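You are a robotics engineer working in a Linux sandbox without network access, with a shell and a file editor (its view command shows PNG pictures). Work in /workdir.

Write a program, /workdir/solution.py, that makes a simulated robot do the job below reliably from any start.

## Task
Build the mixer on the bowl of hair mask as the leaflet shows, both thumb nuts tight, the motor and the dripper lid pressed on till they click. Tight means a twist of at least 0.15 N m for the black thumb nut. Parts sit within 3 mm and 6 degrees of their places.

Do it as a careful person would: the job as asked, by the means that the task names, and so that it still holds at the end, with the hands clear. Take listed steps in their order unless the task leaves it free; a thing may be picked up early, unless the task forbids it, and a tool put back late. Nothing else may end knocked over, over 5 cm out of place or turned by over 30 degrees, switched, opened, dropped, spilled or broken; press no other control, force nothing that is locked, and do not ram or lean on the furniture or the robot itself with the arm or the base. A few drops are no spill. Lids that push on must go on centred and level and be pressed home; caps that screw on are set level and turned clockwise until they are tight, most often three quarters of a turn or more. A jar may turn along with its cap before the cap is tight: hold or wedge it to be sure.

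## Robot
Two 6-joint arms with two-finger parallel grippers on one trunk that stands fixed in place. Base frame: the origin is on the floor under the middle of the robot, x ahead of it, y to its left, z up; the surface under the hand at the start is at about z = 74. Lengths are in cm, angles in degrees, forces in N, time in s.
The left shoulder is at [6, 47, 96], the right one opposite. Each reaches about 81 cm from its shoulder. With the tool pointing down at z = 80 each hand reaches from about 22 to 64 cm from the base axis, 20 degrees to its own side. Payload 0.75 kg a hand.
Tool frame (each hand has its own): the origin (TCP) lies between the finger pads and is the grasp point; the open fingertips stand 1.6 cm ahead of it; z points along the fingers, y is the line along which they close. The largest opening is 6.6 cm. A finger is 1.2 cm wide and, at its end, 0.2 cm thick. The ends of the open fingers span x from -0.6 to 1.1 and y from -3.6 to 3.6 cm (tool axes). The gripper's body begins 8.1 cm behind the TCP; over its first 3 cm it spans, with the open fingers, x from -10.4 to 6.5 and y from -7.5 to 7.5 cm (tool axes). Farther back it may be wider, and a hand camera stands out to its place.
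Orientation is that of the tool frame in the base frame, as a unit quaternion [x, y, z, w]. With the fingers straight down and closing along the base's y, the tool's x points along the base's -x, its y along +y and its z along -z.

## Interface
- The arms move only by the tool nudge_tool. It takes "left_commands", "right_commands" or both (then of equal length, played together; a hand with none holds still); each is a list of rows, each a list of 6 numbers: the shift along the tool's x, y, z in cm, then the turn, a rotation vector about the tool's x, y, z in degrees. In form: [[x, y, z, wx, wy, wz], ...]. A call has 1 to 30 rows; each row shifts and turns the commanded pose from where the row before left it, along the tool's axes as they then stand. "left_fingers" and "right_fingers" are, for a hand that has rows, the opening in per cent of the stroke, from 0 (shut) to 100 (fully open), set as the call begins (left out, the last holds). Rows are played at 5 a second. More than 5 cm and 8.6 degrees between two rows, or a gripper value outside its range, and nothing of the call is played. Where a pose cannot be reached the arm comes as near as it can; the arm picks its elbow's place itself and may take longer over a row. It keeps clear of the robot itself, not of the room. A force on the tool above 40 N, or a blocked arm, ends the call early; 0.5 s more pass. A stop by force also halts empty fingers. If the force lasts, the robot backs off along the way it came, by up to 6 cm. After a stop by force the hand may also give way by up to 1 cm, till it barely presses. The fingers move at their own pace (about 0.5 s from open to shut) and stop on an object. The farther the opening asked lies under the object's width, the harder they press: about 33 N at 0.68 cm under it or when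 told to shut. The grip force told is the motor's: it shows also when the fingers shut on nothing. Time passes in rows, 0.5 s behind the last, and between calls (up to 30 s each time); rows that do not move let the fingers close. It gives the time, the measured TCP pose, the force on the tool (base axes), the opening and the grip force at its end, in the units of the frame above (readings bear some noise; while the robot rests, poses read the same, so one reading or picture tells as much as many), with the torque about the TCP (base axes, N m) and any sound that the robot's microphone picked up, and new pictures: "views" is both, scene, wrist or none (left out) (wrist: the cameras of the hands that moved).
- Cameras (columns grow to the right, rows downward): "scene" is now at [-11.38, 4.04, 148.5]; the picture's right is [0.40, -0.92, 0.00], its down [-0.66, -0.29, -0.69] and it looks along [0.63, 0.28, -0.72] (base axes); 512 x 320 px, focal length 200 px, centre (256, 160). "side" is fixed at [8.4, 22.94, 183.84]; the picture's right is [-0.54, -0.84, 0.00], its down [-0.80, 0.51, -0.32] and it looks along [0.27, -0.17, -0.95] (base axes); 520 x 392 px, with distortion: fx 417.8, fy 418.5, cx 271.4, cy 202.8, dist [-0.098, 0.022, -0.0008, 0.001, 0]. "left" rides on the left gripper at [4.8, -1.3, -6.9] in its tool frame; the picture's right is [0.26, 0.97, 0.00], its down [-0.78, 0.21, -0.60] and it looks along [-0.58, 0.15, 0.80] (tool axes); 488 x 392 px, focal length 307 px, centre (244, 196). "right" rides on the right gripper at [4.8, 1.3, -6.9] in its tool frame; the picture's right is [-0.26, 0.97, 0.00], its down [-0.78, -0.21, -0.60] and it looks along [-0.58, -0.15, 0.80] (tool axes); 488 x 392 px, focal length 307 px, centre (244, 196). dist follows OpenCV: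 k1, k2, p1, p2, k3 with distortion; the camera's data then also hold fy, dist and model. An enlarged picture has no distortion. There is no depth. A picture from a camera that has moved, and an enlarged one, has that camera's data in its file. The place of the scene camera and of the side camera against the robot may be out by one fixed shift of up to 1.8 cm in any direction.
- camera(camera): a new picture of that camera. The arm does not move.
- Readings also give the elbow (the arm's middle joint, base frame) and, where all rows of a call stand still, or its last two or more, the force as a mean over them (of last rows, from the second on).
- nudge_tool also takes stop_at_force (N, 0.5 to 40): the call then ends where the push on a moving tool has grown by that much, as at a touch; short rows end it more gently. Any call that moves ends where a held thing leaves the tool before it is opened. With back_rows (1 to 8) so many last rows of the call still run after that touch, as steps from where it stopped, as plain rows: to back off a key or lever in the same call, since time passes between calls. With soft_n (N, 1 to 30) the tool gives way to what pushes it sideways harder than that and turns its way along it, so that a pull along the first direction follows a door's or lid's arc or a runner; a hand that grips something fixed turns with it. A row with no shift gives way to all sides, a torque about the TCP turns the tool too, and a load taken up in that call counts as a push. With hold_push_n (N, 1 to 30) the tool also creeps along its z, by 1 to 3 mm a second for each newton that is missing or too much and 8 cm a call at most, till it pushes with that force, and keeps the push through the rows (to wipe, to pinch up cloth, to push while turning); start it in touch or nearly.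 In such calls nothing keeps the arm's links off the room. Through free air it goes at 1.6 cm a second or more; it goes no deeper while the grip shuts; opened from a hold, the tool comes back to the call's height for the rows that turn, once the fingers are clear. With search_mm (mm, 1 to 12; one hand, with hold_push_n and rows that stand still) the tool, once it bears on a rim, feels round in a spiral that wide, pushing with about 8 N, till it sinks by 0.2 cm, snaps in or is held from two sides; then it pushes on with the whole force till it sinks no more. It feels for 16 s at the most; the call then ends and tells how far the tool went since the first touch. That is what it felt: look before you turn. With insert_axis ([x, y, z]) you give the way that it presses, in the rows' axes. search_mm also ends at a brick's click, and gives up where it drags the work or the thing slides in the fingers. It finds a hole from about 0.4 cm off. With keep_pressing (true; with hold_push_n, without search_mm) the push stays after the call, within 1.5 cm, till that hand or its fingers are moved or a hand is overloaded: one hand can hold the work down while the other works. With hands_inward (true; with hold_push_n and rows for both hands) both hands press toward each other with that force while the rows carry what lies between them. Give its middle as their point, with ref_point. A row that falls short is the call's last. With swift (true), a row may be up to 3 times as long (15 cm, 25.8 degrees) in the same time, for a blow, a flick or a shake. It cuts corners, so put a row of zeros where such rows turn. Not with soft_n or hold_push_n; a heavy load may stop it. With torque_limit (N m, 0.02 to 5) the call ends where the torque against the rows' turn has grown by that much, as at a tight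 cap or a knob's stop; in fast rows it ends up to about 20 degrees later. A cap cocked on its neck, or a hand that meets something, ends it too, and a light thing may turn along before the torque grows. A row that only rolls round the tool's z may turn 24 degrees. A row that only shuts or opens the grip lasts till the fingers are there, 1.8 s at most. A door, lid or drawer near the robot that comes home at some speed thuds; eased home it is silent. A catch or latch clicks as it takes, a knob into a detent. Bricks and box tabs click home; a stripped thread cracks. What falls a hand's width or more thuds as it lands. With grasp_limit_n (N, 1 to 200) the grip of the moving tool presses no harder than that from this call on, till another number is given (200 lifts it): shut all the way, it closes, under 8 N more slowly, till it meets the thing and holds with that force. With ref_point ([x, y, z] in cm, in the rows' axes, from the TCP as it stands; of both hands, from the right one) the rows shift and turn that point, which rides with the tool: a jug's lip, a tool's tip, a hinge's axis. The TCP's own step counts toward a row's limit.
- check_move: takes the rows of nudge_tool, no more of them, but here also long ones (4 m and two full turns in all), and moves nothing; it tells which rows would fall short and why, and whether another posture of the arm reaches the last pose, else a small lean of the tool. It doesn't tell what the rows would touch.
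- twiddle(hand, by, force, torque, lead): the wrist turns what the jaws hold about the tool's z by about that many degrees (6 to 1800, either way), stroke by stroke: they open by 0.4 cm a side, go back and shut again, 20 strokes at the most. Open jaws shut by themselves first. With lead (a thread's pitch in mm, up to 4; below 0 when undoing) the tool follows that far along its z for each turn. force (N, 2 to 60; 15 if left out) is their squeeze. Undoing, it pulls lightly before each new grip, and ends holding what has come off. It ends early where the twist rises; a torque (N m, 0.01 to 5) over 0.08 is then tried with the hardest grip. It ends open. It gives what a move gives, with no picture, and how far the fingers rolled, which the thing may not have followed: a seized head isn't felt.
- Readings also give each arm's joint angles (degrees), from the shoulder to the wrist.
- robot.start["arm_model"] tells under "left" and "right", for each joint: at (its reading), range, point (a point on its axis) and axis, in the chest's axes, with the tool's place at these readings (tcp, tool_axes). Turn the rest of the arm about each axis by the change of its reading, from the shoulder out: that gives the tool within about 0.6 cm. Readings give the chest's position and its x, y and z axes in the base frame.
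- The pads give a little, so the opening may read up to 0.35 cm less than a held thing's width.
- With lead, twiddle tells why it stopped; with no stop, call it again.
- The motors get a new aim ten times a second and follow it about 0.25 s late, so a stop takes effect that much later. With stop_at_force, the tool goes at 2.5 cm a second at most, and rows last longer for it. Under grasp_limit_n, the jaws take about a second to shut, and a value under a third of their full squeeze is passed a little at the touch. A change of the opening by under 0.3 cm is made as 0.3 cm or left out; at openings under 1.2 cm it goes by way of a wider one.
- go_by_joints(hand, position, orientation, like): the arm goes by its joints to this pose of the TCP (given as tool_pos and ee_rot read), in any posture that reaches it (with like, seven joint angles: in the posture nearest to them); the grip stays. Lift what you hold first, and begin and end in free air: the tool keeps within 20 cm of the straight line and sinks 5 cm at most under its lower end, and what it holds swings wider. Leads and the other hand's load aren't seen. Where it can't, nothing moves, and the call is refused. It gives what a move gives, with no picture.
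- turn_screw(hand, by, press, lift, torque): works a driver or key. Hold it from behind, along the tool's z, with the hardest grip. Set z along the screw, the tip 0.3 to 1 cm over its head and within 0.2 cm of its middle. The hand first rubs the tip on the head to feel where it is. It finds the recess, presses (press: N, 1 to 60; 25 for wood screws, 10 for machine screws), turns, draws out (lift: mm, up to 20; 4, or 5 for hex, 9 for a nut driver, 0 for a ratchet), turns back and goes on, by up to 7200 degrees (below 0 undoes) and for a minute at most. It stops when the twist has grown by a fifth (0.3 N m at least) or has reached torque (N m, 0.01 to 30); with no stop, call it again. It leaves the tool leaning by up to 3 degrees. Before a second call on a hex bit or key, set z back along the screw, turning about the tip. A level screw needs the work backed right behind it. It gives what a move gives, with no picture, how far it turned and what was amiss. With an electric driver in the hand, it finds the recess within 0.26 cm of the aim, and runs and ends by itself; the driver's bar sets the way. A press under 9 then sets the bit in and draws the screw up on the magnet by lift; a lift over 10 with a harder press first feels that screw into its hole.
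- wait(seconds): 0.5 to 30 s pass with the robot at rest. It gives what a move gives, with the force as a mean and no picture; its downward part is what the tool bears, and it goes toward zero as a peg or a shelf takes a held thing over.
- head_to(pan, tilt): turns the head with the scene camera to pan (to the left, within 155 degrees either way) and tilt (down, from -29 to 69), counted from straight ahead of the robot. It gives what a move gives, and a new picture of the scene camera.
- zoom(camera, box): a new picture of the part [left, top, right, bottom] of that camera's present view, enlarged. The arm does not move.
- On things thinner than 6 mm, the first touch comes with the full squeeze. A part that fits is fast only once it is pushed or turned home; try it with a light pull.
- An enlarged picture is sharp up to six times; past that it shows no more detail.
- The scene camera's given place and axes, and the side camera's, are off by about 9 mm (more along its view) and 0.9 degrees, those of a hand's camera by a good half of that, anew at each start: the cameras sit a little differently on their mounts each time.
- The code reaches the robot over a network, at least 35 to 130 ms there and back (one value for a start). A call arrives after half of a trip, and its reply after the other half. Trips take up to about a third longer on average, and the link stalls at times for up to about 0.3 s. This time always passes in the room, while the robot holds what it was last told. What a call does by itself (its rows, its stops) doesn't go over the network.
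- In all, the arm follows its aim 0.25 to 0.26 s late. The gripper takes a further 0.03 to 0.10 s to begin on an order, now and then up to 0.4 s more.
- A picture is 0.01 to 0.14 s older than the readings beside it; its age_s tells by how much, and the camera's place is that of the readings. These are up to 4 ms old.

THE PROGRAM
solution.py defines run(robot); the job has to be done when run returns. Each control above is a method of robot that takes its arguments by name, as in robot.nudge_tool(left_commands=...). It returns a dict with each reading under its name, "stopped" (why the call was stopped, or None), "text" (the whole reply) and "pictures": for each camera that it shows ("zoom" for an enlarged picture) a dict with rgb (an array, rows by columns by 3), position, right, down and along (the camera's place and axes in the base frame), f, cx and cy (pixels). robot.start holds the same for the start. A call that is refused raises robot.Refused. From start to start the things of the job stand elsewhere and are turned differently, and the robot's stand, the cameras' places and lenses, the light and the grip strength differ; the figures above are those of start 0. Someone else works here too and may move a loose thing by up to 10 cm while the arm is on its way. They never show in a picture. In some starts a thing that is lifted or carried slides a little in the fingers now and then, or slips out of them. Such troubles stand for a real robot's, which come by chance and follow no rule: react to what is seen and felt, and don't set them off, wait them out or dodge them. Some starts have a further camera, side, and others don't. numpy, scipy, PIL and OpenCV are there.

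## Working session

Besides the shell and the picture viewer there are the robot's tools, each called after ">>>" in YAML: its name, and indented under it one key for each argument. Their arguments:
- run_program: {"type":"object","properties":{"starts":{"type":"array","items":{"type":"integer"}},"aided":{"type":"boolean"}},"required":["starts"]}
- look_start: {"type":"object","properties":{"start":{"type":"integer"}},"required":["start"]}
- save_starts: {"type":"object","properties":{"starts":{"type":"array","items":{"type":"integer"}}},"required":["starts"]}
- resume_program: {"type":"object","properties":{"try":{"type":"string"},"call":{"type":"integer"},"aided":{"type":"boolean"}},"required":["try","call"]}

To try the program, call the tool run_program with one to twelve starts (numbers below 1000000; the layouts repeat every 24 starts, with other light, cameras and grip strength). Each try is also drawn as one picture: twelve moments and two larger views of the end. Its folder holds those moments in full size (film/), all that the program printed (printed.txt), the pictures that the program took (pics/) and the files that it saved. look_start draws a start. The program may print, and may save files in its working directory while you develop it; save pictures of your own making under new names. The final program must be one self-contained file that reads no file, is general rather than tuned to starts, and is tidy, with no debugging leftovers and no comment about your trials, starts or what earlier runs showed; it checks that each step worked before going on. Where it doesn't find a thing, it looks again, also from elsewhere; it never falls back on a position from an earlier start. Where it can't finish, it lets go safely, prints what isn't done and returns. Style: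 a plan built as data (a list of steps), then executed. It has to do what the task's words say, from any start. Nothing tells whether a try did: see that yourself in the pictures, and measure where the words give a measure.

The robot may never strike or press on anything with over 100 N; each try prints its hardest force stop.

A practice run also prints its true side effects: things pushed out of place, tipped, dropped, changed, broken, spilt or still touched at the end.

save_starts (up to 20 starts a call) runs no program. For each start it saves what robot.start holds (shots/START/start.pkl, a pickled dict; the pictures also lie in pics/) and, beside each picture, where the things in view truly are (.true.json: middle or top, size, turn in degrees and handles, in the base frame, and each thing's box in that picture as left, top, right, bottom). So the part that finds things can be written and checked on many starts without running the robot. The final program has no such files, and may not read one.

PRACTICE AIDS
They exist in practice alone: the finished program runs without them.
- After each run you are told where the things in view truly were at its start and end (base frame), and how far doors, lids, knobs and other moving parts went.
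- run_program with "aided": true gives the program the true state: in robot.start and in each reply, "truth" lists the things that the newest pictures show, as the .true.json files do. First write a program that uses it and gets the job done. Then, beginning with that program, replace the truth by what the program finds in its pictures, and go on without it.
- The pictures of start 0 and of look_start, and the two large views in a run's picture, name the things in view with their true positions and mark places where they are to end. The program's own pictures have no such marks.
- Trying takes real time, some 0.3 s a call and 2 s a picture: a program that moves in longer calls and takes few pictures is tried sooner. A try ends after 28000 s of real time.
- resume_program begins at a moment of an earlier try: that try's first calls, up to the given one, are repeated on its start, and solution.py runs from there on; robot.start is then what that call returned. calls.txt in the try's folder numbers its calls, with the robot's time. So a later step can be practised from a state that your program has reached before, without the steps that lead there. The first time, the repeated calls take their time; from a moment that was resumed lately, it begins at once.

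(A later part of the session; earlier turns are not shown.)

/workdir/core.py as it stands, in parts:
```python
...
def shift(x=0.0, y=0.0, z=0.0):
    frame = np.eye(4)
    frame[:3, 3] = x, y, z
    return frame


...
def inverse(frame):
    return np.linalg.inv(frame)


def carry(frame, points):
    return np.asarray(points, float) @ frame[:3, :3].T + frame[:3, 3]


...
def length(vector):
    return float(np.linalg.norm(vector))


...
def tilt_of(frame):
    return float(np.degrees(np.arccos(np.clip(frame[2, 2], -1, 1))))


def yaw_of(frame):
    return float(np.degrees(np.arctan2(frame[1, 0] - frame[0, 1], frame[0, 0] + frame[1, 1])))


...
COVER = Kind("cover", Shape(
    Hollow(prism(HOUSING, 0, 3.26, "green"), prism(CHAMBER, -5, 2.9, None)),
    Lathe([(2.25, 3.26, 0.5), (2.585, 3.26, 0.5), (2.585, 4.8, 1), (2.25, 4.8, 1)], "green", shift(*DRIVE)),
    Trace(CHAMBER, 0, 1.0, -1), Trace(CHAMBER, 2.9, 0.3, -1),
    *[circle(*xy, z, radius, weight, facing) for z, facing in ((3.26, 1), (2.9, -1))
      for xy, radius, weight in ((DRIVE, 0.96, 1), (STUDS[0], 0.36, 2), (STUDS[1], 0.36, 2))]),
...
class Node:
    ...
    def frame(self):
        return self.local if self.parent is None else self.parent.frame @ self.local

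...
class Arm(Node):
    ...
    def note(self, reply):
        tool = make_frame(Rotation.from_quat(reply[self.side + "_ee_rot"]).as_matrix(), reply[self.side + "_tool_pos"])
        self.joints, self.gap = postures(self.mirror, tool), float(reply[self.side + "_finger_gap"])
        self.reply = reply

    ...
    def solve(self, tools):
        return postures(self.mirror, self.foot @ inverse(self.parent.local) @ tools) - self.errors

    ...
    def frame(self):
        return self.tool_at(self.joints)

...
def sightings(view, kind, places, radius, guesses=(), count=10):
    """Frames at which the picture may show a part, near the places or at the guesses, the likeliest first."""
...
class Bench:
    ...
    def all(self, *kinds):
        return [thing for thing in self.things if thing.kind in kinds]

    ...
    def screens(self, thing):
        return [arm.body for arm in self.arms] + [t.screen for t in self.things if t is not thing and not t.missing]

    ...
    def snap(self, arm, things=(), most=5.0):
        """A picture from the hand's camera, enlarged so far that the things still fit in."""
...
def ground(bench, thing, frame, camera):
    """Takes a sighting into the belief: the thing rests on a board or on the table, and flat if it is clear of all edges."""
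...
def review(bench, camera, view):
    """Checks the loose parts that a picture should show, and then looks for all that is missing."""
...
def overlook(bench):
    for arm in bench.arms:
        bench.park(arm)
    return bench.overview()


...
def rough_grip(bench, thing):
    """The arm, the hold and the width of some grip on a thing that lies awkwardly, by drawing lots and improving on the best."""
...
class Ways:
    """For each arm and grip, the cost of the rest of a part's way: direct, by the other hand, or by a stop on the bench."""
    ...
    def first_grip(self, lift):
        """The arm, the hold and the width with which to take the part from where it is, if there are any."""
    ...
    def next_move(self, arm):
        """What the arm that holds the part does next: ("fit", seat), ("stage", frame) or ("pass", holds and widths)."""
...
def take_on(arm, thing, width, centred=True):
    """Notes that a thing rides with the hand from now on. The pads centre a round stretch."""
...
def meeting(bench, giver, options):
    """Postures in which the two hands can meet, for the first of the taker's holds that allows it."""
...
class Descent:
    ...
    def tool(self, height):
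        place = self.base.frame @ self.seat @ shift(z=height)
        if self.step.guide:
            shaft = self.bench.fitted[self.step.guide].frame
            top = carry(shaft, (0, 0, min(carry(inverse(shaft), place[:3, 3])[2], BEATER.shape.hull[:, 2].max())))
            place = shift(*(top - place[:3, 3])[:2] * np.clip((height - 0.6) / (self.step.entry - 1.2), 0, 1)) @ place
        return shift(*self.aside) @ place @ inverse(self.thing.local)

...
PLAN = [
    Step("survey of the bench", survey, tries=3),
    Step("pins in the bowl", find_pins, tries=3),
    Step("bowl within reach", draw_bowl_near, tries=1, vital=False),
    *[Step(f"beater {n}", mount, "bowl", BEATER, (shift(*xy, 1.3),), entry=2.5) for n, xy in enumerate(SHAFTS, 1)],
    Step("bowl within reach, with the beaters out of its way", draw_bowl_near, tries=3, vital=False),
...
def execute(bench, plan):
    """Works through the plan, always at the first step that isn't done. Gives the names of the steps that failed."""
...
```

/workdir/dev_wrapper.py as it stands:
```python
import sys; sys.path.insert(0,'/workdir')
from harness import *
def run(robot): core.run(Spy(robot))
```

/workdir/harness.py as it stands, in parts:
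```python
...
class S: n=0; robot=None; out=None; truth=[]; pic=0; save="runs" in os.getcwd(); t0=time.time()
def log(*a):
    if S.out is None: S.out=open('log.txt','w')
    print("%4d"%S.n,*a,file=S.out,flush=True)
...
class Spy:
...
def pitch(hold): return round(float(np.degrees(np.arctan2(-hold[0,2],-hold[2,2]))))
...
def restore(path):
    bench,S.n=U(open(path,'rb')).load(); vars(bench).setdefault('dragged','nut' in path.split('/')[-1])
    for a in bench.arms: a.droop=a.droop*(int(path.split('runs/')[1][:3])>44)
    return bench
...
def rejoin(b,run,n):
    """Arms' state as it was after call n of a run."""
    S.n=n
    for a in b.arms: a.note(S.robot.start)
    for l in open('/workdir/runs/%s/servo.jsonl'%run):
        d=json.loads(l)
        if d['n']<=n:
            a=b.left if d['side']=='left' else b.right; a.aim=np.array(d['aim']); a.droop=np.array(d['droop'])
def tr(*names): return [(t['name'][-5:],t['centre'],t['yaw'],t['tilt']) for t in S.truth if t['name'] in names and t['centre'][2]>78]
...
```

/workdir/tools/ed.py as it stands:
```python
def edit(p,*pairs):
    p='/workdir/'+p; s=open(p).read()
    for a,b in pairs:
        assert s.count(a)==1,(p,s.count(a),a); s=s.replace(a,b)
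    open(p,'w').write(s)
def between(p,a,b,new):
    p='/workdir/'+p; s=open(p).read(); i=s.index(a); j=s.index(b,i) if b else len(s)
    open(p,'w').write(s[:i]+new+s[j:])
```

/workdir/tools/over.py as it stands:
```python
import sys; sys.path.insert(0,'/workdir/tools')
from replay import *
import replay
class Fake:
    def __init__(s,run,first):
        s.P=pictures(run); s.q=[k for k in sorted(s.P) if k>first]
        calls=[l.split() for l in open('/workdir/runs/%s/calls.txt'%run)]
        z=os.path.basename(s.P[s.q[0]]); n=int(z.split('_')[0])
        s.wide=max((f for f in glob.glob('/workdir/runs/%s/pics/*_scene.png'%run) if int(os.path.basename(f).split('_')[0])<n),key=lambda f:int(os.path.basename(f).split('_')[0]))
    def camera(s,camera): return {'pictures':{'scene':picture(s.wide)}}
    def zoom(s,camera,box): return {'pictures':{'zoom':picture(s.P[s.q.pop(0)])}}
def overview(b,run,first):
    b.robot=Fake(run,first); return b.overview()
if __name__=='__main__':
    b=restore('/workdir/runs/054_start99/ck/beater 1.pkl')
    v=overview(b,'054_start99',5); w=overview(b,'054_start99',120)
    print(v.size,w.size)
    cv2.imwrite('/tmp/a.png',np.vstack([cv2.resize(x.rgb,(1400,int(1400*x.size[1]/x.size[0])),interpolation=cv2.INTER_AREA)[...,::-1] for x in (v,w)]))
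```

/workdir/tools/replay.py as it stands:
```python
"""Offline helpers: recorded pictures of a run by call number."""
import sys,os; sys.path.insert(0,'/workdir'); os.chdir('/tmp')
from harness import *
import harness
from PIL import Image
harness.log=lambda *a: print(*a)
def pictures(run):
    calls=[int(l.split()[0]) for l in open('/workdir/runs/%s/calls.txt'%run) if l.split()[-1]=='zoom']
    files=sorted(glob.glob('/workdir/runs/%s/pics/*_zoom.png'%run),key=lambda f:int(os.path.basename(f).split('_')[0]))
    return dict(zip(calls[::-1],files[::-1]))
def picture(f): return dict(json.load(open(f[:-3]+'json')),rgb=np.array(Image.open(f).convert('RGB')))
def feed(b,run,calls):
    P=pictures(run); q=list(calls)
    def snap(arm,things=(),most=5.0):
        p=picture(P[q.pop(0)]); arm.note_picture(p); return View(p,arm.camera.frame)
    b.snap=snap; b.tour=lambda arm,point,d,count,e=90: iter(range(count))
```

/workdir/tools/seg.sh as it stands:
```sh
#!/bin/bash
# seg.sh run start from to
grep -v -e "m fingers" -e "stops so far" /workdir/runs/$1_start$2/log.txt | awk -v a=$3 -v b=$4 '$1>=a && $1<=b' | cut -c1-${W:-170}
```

```bash
cd /workdir && cat > /tmp/t9.py <<'E'
import sys; sys.path.insert(0,'/workdir/tools')
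from over import *
for run in sys.argv[1:]:
    try:
        b=restore('/workdir/runs/%s/ck/survey of the bench.pkl'%run)
        v=overview(b,run,5)
    except Exception as e: print(run,'skip',repr(e)[:80]); continue
    cover=b.all(COVER)[0]; was=cover.frame; c0=cover.centre
    cover.missing=True; v.screens=b.screens(None)[2:]
    spacing=16
    places = [(x, y) for x in range(23 + spacing // 2, 73, spacing) for y in range(-46 + spacing // 2, 82, spacing)]
    t=time.time(); r=sightings(v,COVER,places,0.6*spacing)
    up=[s for s in r if tilt_of(s.frame)<90]; dn=[s for s in r if tilt_of(s.frame)>90]
    print(run,'tilt %d'%tilt_of(was),'up %.2f off %.1f yaw %.0f'%(up[0].score,length(carry(up[0].frame,COVER.shape.centre)-c0),yaw_of(inverse(was)@up[0].frame)),'down %.2f'%(dn[0].score if dn else 0),'%.0fs'%(time.time()-t),flush=True)
E
ls -d runs/05[345]_start* | xargs -n1 basename > /tmp/rs; (python3 /tmp/t9.py $(sed -n '1~2p' /tmp/rs) > /tmp/o1 2>&1 & python3 /tmp/t9.py $(sed -n '2~2p' /tmp/rs) > /tmp/o2 2>&1; wait); cat /tmp/o1 /tmp/o2
```

```text
053_start40 tilt 0 up 0.72 off 0.1 yaw 0 down 0.27 3s
053_start53 tilt 0 up 0.70 off 0.5 yaw -0 down 0.39 3s
053_start76 tilt 0 up 0.65 off 0.7 yaw -0 down 0.39 3s
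053_start81 tilt 0 up 0.54 off 0.6 yaw -0 down 0.20 3s
053_start83 tilt 0 up 0.69 off 0.5 yaw -0 down 0.41 3s
053_start86 tilt 0 up 0.70 off 0.7 yaw 0 down 0.43 3s
054_start101 tilt 0 up 0.61 off 0.6 yaw -0 down 0.33 4s
054_start104 tilt 0 up 0.70 off 0.9 yaw 0 down 0.40 4s
054_start113 tilt 0 up 0.60 off 0.3 yaw -0 down 0.33 3s
054_start115 tilt 0 up 0.67 off 1.0 yaw 1 down 0.45 2s
054_start96 tilt 0 up 0.71 off 0.7 yaw -0 down 0.41 4s
054_start98 tilt 0 up 0.70 off 0.4 yaw -0 down 0.40 3s
055_start100 tilt 0 up 0.60 off 0.5 yaw -0 down 0.35 3s
055_start102 tilt 0 up 0.63 off 0.4 yaw -1 down 0.39 4s
055_start106 tilt 0 up 0.76 off 0.4 yaw -0 down 0.44 3s
055_start108 tilt 7 up 0.62 off 1.1 yaw -0 down 0.37 3s
055_start110 tilt 0 up 0.67 off 0.2 yaw 1 down 0.40 3s
055_start98 tilt 0 up 0.70 off 0.4 yaw -0 down 0.40 3s
053_start49 tilt 0 up 0.61 off 0.1 yaw -0 down 0.32 3s
053_start56 tilt 0 up 0.72 off 1.1 yaw -0 down 0.42 3s
053_start78 tilt 0 up 0.57 off 0.9 yaw 0 down 0.35 4s
053_start82 tilt 0 up 0.73 off 0.5 yaw -0 down 0.42 4s
053_start84 tilt 7 up 0.68 off 0.3 yaw -1 down 0.42 3s
053_start87 tilt 0 up 0.62 off 0.4 yaw -0 down 0.39 4s
054_start103 tilt 0 up 0.74 off 0.1 yaw -0 down 0.43 4s
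054_start109 tilt 0 up 0.54 off 0.4 yaw -0 down 0.31 3s
054_start114 tilt 0 up 0.69 off 0.4 yaw -0 down 0.42 3s
054_start78 tilt 0 up 0.69 off 0.8 yaw 0 down 0.42 3s
054_start97 tilt 0 up 0.74 off 0.2 yaw 1 down 0.41 3s
054_start99 tilt 0 up 0.70 off 0.4 yaw -0 down 0.41 3s
055_start101 tilt 0 up 0.65 off 0.7 yaw -0 down 0.36 4s
055_start105 tilt 0 up 0.69 off 0.7 yaw -0 down 0.41 3s
055_start107 tilt 0 up 0.66 off 0.3 yaw -0 down 0.37 3s
055_start109 tilt 0 up 0.55 off 0.0 yaw -0 down 0.32 3s
055_start115 tilt 0 up 0.67 off 1.0 yaw 1 down 0.45 3s
055_start99 tilt 0 up 0.70 off 0.6 yaw -0 down 0.41 3s
```

```bash
cd /workdir && cat > /tmp/t10.py <<'E'
import sys; sys.path.insert(0,'/workdir/tools')
from over import *
run='055_start108'
b=restore('/workdir/runs/%s/ck/blue gear.pkl'%run)
cover=b.all(COVER)[0]; cover.missing=True
v=overview(b,run,452)
review(b,b.head,v)
print(cover.centre,tilt_of(cover.frame),cover.missing)
step=[s for s in PLAN if s.name=='cover'][0]
t=time.time()
w=Ways(b,cover,step,b.fitted['lid']); print(w.first_grip(3.0),time.time()-t)
arm,hold,width=rough_grip(b,cover); tool=cover.frame@inverse(hold)
print(arm.side,width,'tool',tool[:3,3],tool[:3,2],'in part',carry(inverse(hold),PAD),inverse(hold)[:3,1],time.time()-t)
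arm.joints=arm.solve(tool); take_on(arm,cover,width,False)
arm.joints=arm.solve(shift(z=3)@tool); arm.gap=0.1
move,opts=w.next_move(arm); print(move,len(opts),time.time()-t)
j,h,wd,far=meeting(b,arm,opts); print(j,pitch(h),wd,far,time.time()-t)
E
python3 /tmp/t10.py
```

```text
  spot motor [ 38.02 -20.64  77.06] tilt 89 [0.76 0.75 0.39]
  spot dripper [ 69.61 -15.01  75.83] tilt 66 [0.52 0.52 0.4 ]
  spot dripper lid [ 51.36 -23.25  75.55] tilt 0 [0.72 0.72 0.5 ]
  spot thumb nut [63.49 -7.39 75.8 ] tilt 0 [0.58 0.57 0.37]
  spot thumb nut [ 69.89 -28.63  75.09] tilt 86 [0.49 0.49 0.49]
  spot cover [66.55 34.12 77.1 ] tilt 6 [0.58 0.51 0.22]
[66.55 34.12 77.1 ] 6.424607492706549 False
(<core.Arm object at 0x7f9c103d6e40>, array([[ 0.  , -0.97, -0.26,  5.08],
       [-1.  , -0.  ,  0.  ,  1.2 ],
       [-0.  ,  0.26, -0.97,  4.18],
       [ 0.  ,  0.  ,  0.  ,  1.  ]]), np.float64(5.17)) 0.4281151294708252
left 5.2 tool [68.96 32.9  79.94] [ 0.59  0.09 -0.8 ] in part [1.2  4.93 4.63] [ 1.   -0.01 -0.01] 5.990387678146362
fit 4 5.994809865951538Traceback (most recent call last):
  File "/tmp/t10.py", line 17, in <module>
    j,h,wd,far=meeting(b,arm,opts); print(j,pitch(h),wd,far,time.time()-t)
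               ~~~~~~~^^^^^^^^^^^^
  File "/workdir/core.py", line 2285, in meeting
    for hold, width in options:
        ^^^^^^^^^^^
ValueError: too many values to unpack (expected 2)
```

```bash
cd /workdir && python3 - <<'E'
s=open('/tmp/t10.py').read()
s=s.replace("review(b,b.head,v)\n","""review(b,b.head,v)
feed(b,run,[471]); v=b.snap(b.left); v.screens=[b.left.body]
r=sightings(v,COVER,[np.array([65.7,34,76])],2.0); ground(b,cover,r[0].frame,b.left.camera)
""")
open('/tmp/t10.py','w').write(s)
E
python3 /tmp/t10.py 2>&1 | grep -v spot
```

```text
[65.81 34.44 76.41] 172.97503436559248 False
None 1.2857012748718262
left 0.4 tool [64.98 40.73 79.24] [ 0.1   0.1  -0.99] in part [6.52 1.34 0.63] [ 1.   -0.01 -0.04] 11.137031316757202
pass 8 11.156271696090698
[  45.16   23.16   60.43   53.23   53.91 -124.32] 15 5.17 5 11.174370050430298
```

```bash
cd /workdir && cat > solution.py <<'F'
import sys; sys.path.insert(0,'/workdir')
from harness import *
def run(robot):
    robot=Spy(robot); b=restore('/workdir/runs/055_start108/ck/blue gear.pkl'); rejoin(b,'055_start108',452)
    b.all(COVER)[0].missing=True
    review(b,b.head,overlook(b))
    log('undone',execute(b,PLAN[:14]))
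F
python3 -c "
import core
print([s.name for s in core.PLAN[:14]])"; sed -n 450,455p runs/055_start108/calls.txt
```

```text
['survey of the bench', 'pins in the bowl', 'bowl within reach', 'beater 1', 'beater 2', 'bowl within reach, with the beaters out of its way', 'lid', 'bush 1', 'bush 2', 'orange gear 1', 'orange gear 2', 'blue gear', 'cover', 'thumb nut 1']
450 817.3 s nudge_tool
451 818.9 s nudge_tool
452 819.7 s go_by_joints
453 823.4 s nudge_tool
454 823.5 s camera
455 823.5 s zoom
```

>>> resume_program:
  try: "055_start108"
  call: 452
  aided: true

```text
start 108: the program crashed; ended at 820 s after 0 calls; force stops 0; side effects: none; picture: runs/056_start108/film.png
truly, at the start (base frame, cm): mixer bowl middle [52.4, 17.6, 78.4], turned 1.0 degrees; wire beater middle [40.3, 47.2, 80.0], turned -169.0 degrees; grey bush middle [38.2, 57.5, 75.0], turned 177.0 degrees; orange gear middle [53.2, -31.2, 75.4], turned 65.0 degrees; wire beater middle [40.2, 30.0, 80.0], turned 26.0 degrees; grey bush middle [51.8, 35.0, 75.5], turned 132.0 degrees; orange gear middle [35.0, -7.9, 75.6], turned -68.0 degrees; bowl lid middle [55.7, 50.1, 77.5], turned -51.0 degrees; blue gear middle [37.7, -27.7, 76.1], turned -120.0 degrees; gear cover middle [51.6, -1.8, 77.0], turned -48.0 degrees; oil dripper middle [69.4, -15.3, 75.7], turned 69.0 degrees; red drip pin middle [59.9, -23.0, 78.7], turned -92.0 degrees; black thumb nut middle [63.2, -7.6, 75.8], turned -58.0 degrees; black thumb nut middle [69.6, -29.0, 75.0], turned 103.0 degrees; cordless motor middle [37.5, -20.8, 77.0], turned 110.0 degrees; dripper lid middle [50.9, -23.5, 75.5], turned -125.0 degrees
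truly, at the end (base frame, cm): mixer bowl middle [49.5, 19.3, 78.4], turned 0.0 degrees; wire beater middle [47.4, 19.3, 80.5], turned 150.0 degrees; grey bush middle [47.5, 19.3, 83.5], turned 156.0 degrees; orange gear middle [47.5, 19.4, 85.0], turned 109.0 degrees; wire beater middle [51.8, 19.2, 80.5], turned 15.0 degrees; grey bush middle [51.9, 19.2, 83.5], turned 123.0 degrees; orange gear middle [51.9, 19.2, 85.0], turned -27.0 degrees; bowl lid middle [49.7, 19.3, 84.7], turned -1.0 degrees; blue gear middle [51.0, 23.0, 85.5], turned -72.0 degrees; gear cover middle [65.7, 34.0, 76.4], turned 94.0 degrees; oil dripper middle [69.4, -15.3, 75.7], turned 69.0 degrees; red drip pin middle [59.9, -23.0, 78.7], turned -92.0 degrees; black thumb nut middle [63.2, -7.6, 75.8], turned -58.0 degrees; black thumb nut middle [69.6, -29.0, 75.0], turned 103.0 degrees; cordless motor middle [37.5, -20.8, 77.0], turned -160.0 degrees; dripper lid middle [50.9, -23.5, 75.5], turned -125.0 degrees
Traceback (most recent call last):
  File "solution.py", line 4, in run
    robot=Spy(robot); b=restore('/workdir/runs/055_start108/ck/blue gear.pkl'); rejoin(b,'055_start108',452)
                                                                                ~~~~~~^^^^^^^^^^^^^^^^^^^^^^
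  File "/workdir/harness.py", line 133, in rejoin
    for l in open('/workdir/runs/%s/servo.jsonl'%run):
             ~~~~^^^^^^^^^^^^^^^^^^^^^^^^^^^^^^^^^^^^
FileNotFoundError: [Errno 2] No such file or directory: '/workdir/runs/055_start108/servo.jsonl'
```

```bash
cd /workdir && python3 - <<'E'
import sys; sys.path.insert(0,'tools')
from ed import *
between('harness.py','def _before_follow','def tr(',"""def rejoin(b,run,n):
    S.n=n
    for a in b.arms: a.note(S.robot.start); a.aim=a.joints.copy(); a.adrift=True
""")
E
```

```text
(no output)
```

>>> resume_program:
  try: "055_start108"
  call: 452
  aided: true

```text
start 108: the program ran to its end; ended at 1093 s after 163 calls; force stops 0; side effects: none; picture: runs/057_start108/film.png
truly, at the start (base frame, cm): mixer bowl middle [52.4, 17.6, 78.4], turned 1.0 degrees; wire beater middle [40.3, 47.2, 80.0], turned -169.0 degrees; grey bush middle [38.2, 57.5, 75.0], turned 177.0 degrees; orange gear middle [53.2, -31.2, 75.4], turned 65.0 degrees; wire beater middle [40.2, 30.0, 80.0], turned 26.0 degrees; grey bush middle [51.8, 35.0, 75.5], turned 132.0 degrees; orange gear middle [35.0, -7.9, 75.6], turned -68.0 degrees; bowl lid middle [55.7, 50.1, 77.5], turned -51.0 degrees; blue gear middle [37.7, -27.7, 76.1], turned -120.0 degrees; gear cover middle [51.6, -1.8, 77.0], turned -48.0 degrees; oil dripper middle [69.4, -15.3, 75.7], turned 69.0 degrees; red drip pin middle [59.9, -23.0, 78.7], turned -92.0 degrees; black thumb nut middle [63.2, -7.6, 75.8], turned -58.0 degrees; black thumb nut middle [69.6, -29.0, 75.0], turned 103.0 degrees; cordless motor middle [37.5, -20.8, 77.0], turned 110.0 degrees; dripper lid middle [50.9, -23.5, 75.5], turned -125.0 degrees
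truly, at the end (base frame, cm): mixer bowl middle [49.5, 19.3, 78.4], turned 0.0 degrees; orange gear middle [47.5, 19.3, 85.0], turned 106.0 degrees; orange gear middle [51.8, 19.2, 85.0], turned -29.0 degrees; bowl lid middle [49.6, 19.2, 84.7], turned -2.0 degrees; gear cover middle [49.7, 20.9, 85.8], turned -3.0 degrees; oil dripper middle [69.4, -15.3, 75.7], turned 69.0 degrees; red drip pin middle [59.9, -23.0, 78.7], turned -92.0 degrees; black thumb nut middle [55.2, 19.4, 88.1], turned -77.0 degrees; black thumb nut middle [69.6, -29.0, 75.0], turned 103.0 degrees; cordless motor middle [37.5, -20.9, 77.0], turned 73.0 degrees; dripper lid middle [50.9, -23.5, 75.5], turned -125.0 degrees; parts board middle [49.5, 42.5, 75.4], turned -90.0 degrees; leaflet middle [87.3, 21.0, 87.3], turned -89.0 degrees; parts board middle [49.1, -16.7, 77.3], turned -92.0 degrees
```

```bash
cd /workdir; W=150 tools/seg.sh 057 108 452 590 | grep -v -e "  m [lrh] " -e settle -e spot -e sink | head -50
```

```text
 453  travel left [-20. -15. 100.   0.  85.  38.] short -0.5
 467 STEP cover
 467  travel left [35. 27. 64.  1. 89. 31.] short -0.5
 469 SEARCH cover
 469  travel left [11. 43. 56. 10. 68. 64.] short -0.2
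 471  travel left [11. 40. 60. 10. 67. 64.] short -0.4
 474  travel left [ -5.  30.  91.  57.  41. 102.] short -0.1
 476   m FAIL l cover score 0.27 seen 295 step [ 0.18 -0.   -0.41 -0.79  4.51  0.58] chi 3 true [-0.17  0.25  1.65] tilt 18.2/173
 476   m FAIL l cover score 0.26 seen 340 step [-0.01 -0.05 -0.33 -2.52  3.38  0.88] chi 3 true [-0.17  0.25  1.65] tilt 18.2/173
 476   m FAIL l cover score 0.04 seen 324 step [-0.09 -0.04  0.48  1.96 -0.77  0.36] chi 2 true [ 1.24 -1.26  0.71] tilt 6.0/173
 476   m FAIL l cover score 0.05 seen 314 step [ 0.1   0.01 -0.16  3.48  0.37  2.19] chi 2 true [ 1.24 -1.26  0.71] tilt 6.0/173
 476   m FAIL l cover score 0.12 seen 344 step [ 0.12  0.19 -0.3   3.73  1.18  1.06] chi 2 true [ 1.09 -1.04  1.34] tilt 162.9/173
 476   m FAIL l cover score 0.17 seen 335 step [ 0.7  -0.22 -0.81 -0.5   0.43 -1.88] chi 7 true [ 1.09 -1.04  1.34] tilt 162.9/173
 476   m FAIL l cover score 0.16 seen 346 step [ 0.05 -0.1  -0.14 -1.83 -0.37 -0.49] chi 28 true [-0.07  0.5   1.1 ] tilt 5.6/173
 476   m FAIL l cover score 0.04 seen 382 step [ 0.02 -0.03  0.14 -0.19 -0.46  1.3 ] chi 0 true [1.   1.66 1.4 ] tilt 16.2/173
 476   m FAIL l cover score 0.08 seen 292 step [ 0.01  0.02 -0.13  0.64 -1.32  2.33] chi 1 true [1.   1.66 1.4 ] tilt 16.2/173
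 476   m FAIL l cover score 0.08 seen 404 step [ 0.31  0.18  0.37 -0.19 -4.9  -4.56] chi 6 true [1.05 1.27 0.24] tilt 167.2/173
 476   m FAIL l cover score 0.16 seen 341 step [ 0.4   0.31 -0.27 -0.41  1.04  8.07] chi 6 true [1.05 1.27 0.24] tilt 167.2/173
 476 IDENT cover [65.78 34.4  76.51] tilt 172 true [0.08 0.4  0.11] 173
 476 FETCH NEARER cover
 476  travel left [ 10.  44.  70. -11.  51.  16.] short -0.2
 484   fingers left 0 -> 0.15 33.4
 486 PASS left [15, 15, 30, 30, 15, 30, 30, 30]
 486  travel left [  45.   22.   62.   53.   54. -124.] short -0.2
 489  travel right [ 26.  25. 102. 102. 100.  93.] short -0.5
 501   fingers right 0 -> 5.05 33.0
 502   fingers left 1.1 -> 1.15 0.1
 504  travel left [-20. -15. 100.   0.  85. -90.] short -0.5
 505   NOFIT cost inf slant 15.2 q [  55.   71.   12.   10.  104. -103.] strain inf [1.41 3.93 5.17]
 505 STAGE right [37.79  3.71 74.  ]
 505  travel right [ 58.  47.  65. -13.  57.  35.] short -0.0
 509   moved cordless motor [37.5, -20.8, 77.0] -160.0 -> [37.5, -20.8, 77.0] -179.0
 510   moved gear cover [38.8, 2.4, 77.2] -136.0 -> [38.6, 2.2, 77.1] -135.0
 510   moved cordless motor [37.5, -20.8, 77.0] -179.0 -> [37.5, -20.8, 77.0] -163.0
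 512   moved gear cover [38.6, 2.2, 77.1] -135.0 -> [38.8, 2.5, 77.1] -135.0
 512   moved cordless motor [37.5, -20.8, 77.0] -163.0 -> [37.5, -20.8, 77.0] 140.0
 513   moved gear cover [38.8, 2.5, 77.1] -135.0 -> [38.6, 2.5, 76.4] -136.0
 513   moved cordless motor [37.5, -20.8, 77.0] 140.0 -> [37.5, -20.9, 77.0] 73.0
 513   fingers right 6.2 -> 6.14 0.1
 514  travel right [51. 46. 49. 10. 85. 22.] short -0.2
 517  travel right [ 69.  50.  44. -19.  82. 103.] short -0.1
 519   m FAIL r cover score 0.35 seen 384 step [ 0.05  0.22 -0.37 -0.78 -1.83 -0.12] chi 40 true [ 0.18 -0.03 -0.64] tilt 177.5/0
 519   m FAIL r cover score 0.19 seen 304 step [ 0.01  0.03 -0.29 -2.02  0.68 -0.27] chi 1 true [-0.98 -0.65  0.4 ] tilt 166.4/0
 519   m FAIL r cover score 0.09 seen 339 step [-0.23  1.03 -0.31  2.58 -0.62  5.75] chi 8 true [-0.98 -0.65  0.4 ] tilt 166.4/0
 519   m FAIL r cover score 0.10 seen 303 step [-0.16 -0.69  1.73  0.72  0.76  0.1 ] chi 15 true [-1.64  0.93  1.33] tilt 12.0/0
 519   m FAIL r cover score 0.13 seen 339 step [-0.68  0.31  1.35  0.32  0.6   0.4 ] chi 7 true [-1.64  0.93  1.33] tilt 12.0/0
 519 IDENT cover [38.89  2.66 76.35] tilt 0 true [ 0.29  0.16 -0.05] 0
 519 PICK left cover pitch 0 w 5.17 at [38.89  2.66 76.35]
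 519  travel right [ -5. -15. 100.   0.  85.  90.] short -0.3
 520  travel left [  55.   55.   46.    0.   80. -114.] short -0.0
```

```bash
cd /workdir && rm -rf src_057 && cp -r src src_057 && cp dev_wrapper.py solution.py && df -h /workdir | tail -1 && du -sh runs
```

```text
/dev/vda        252G   10G   72G  13% /
8.5G	runs
```

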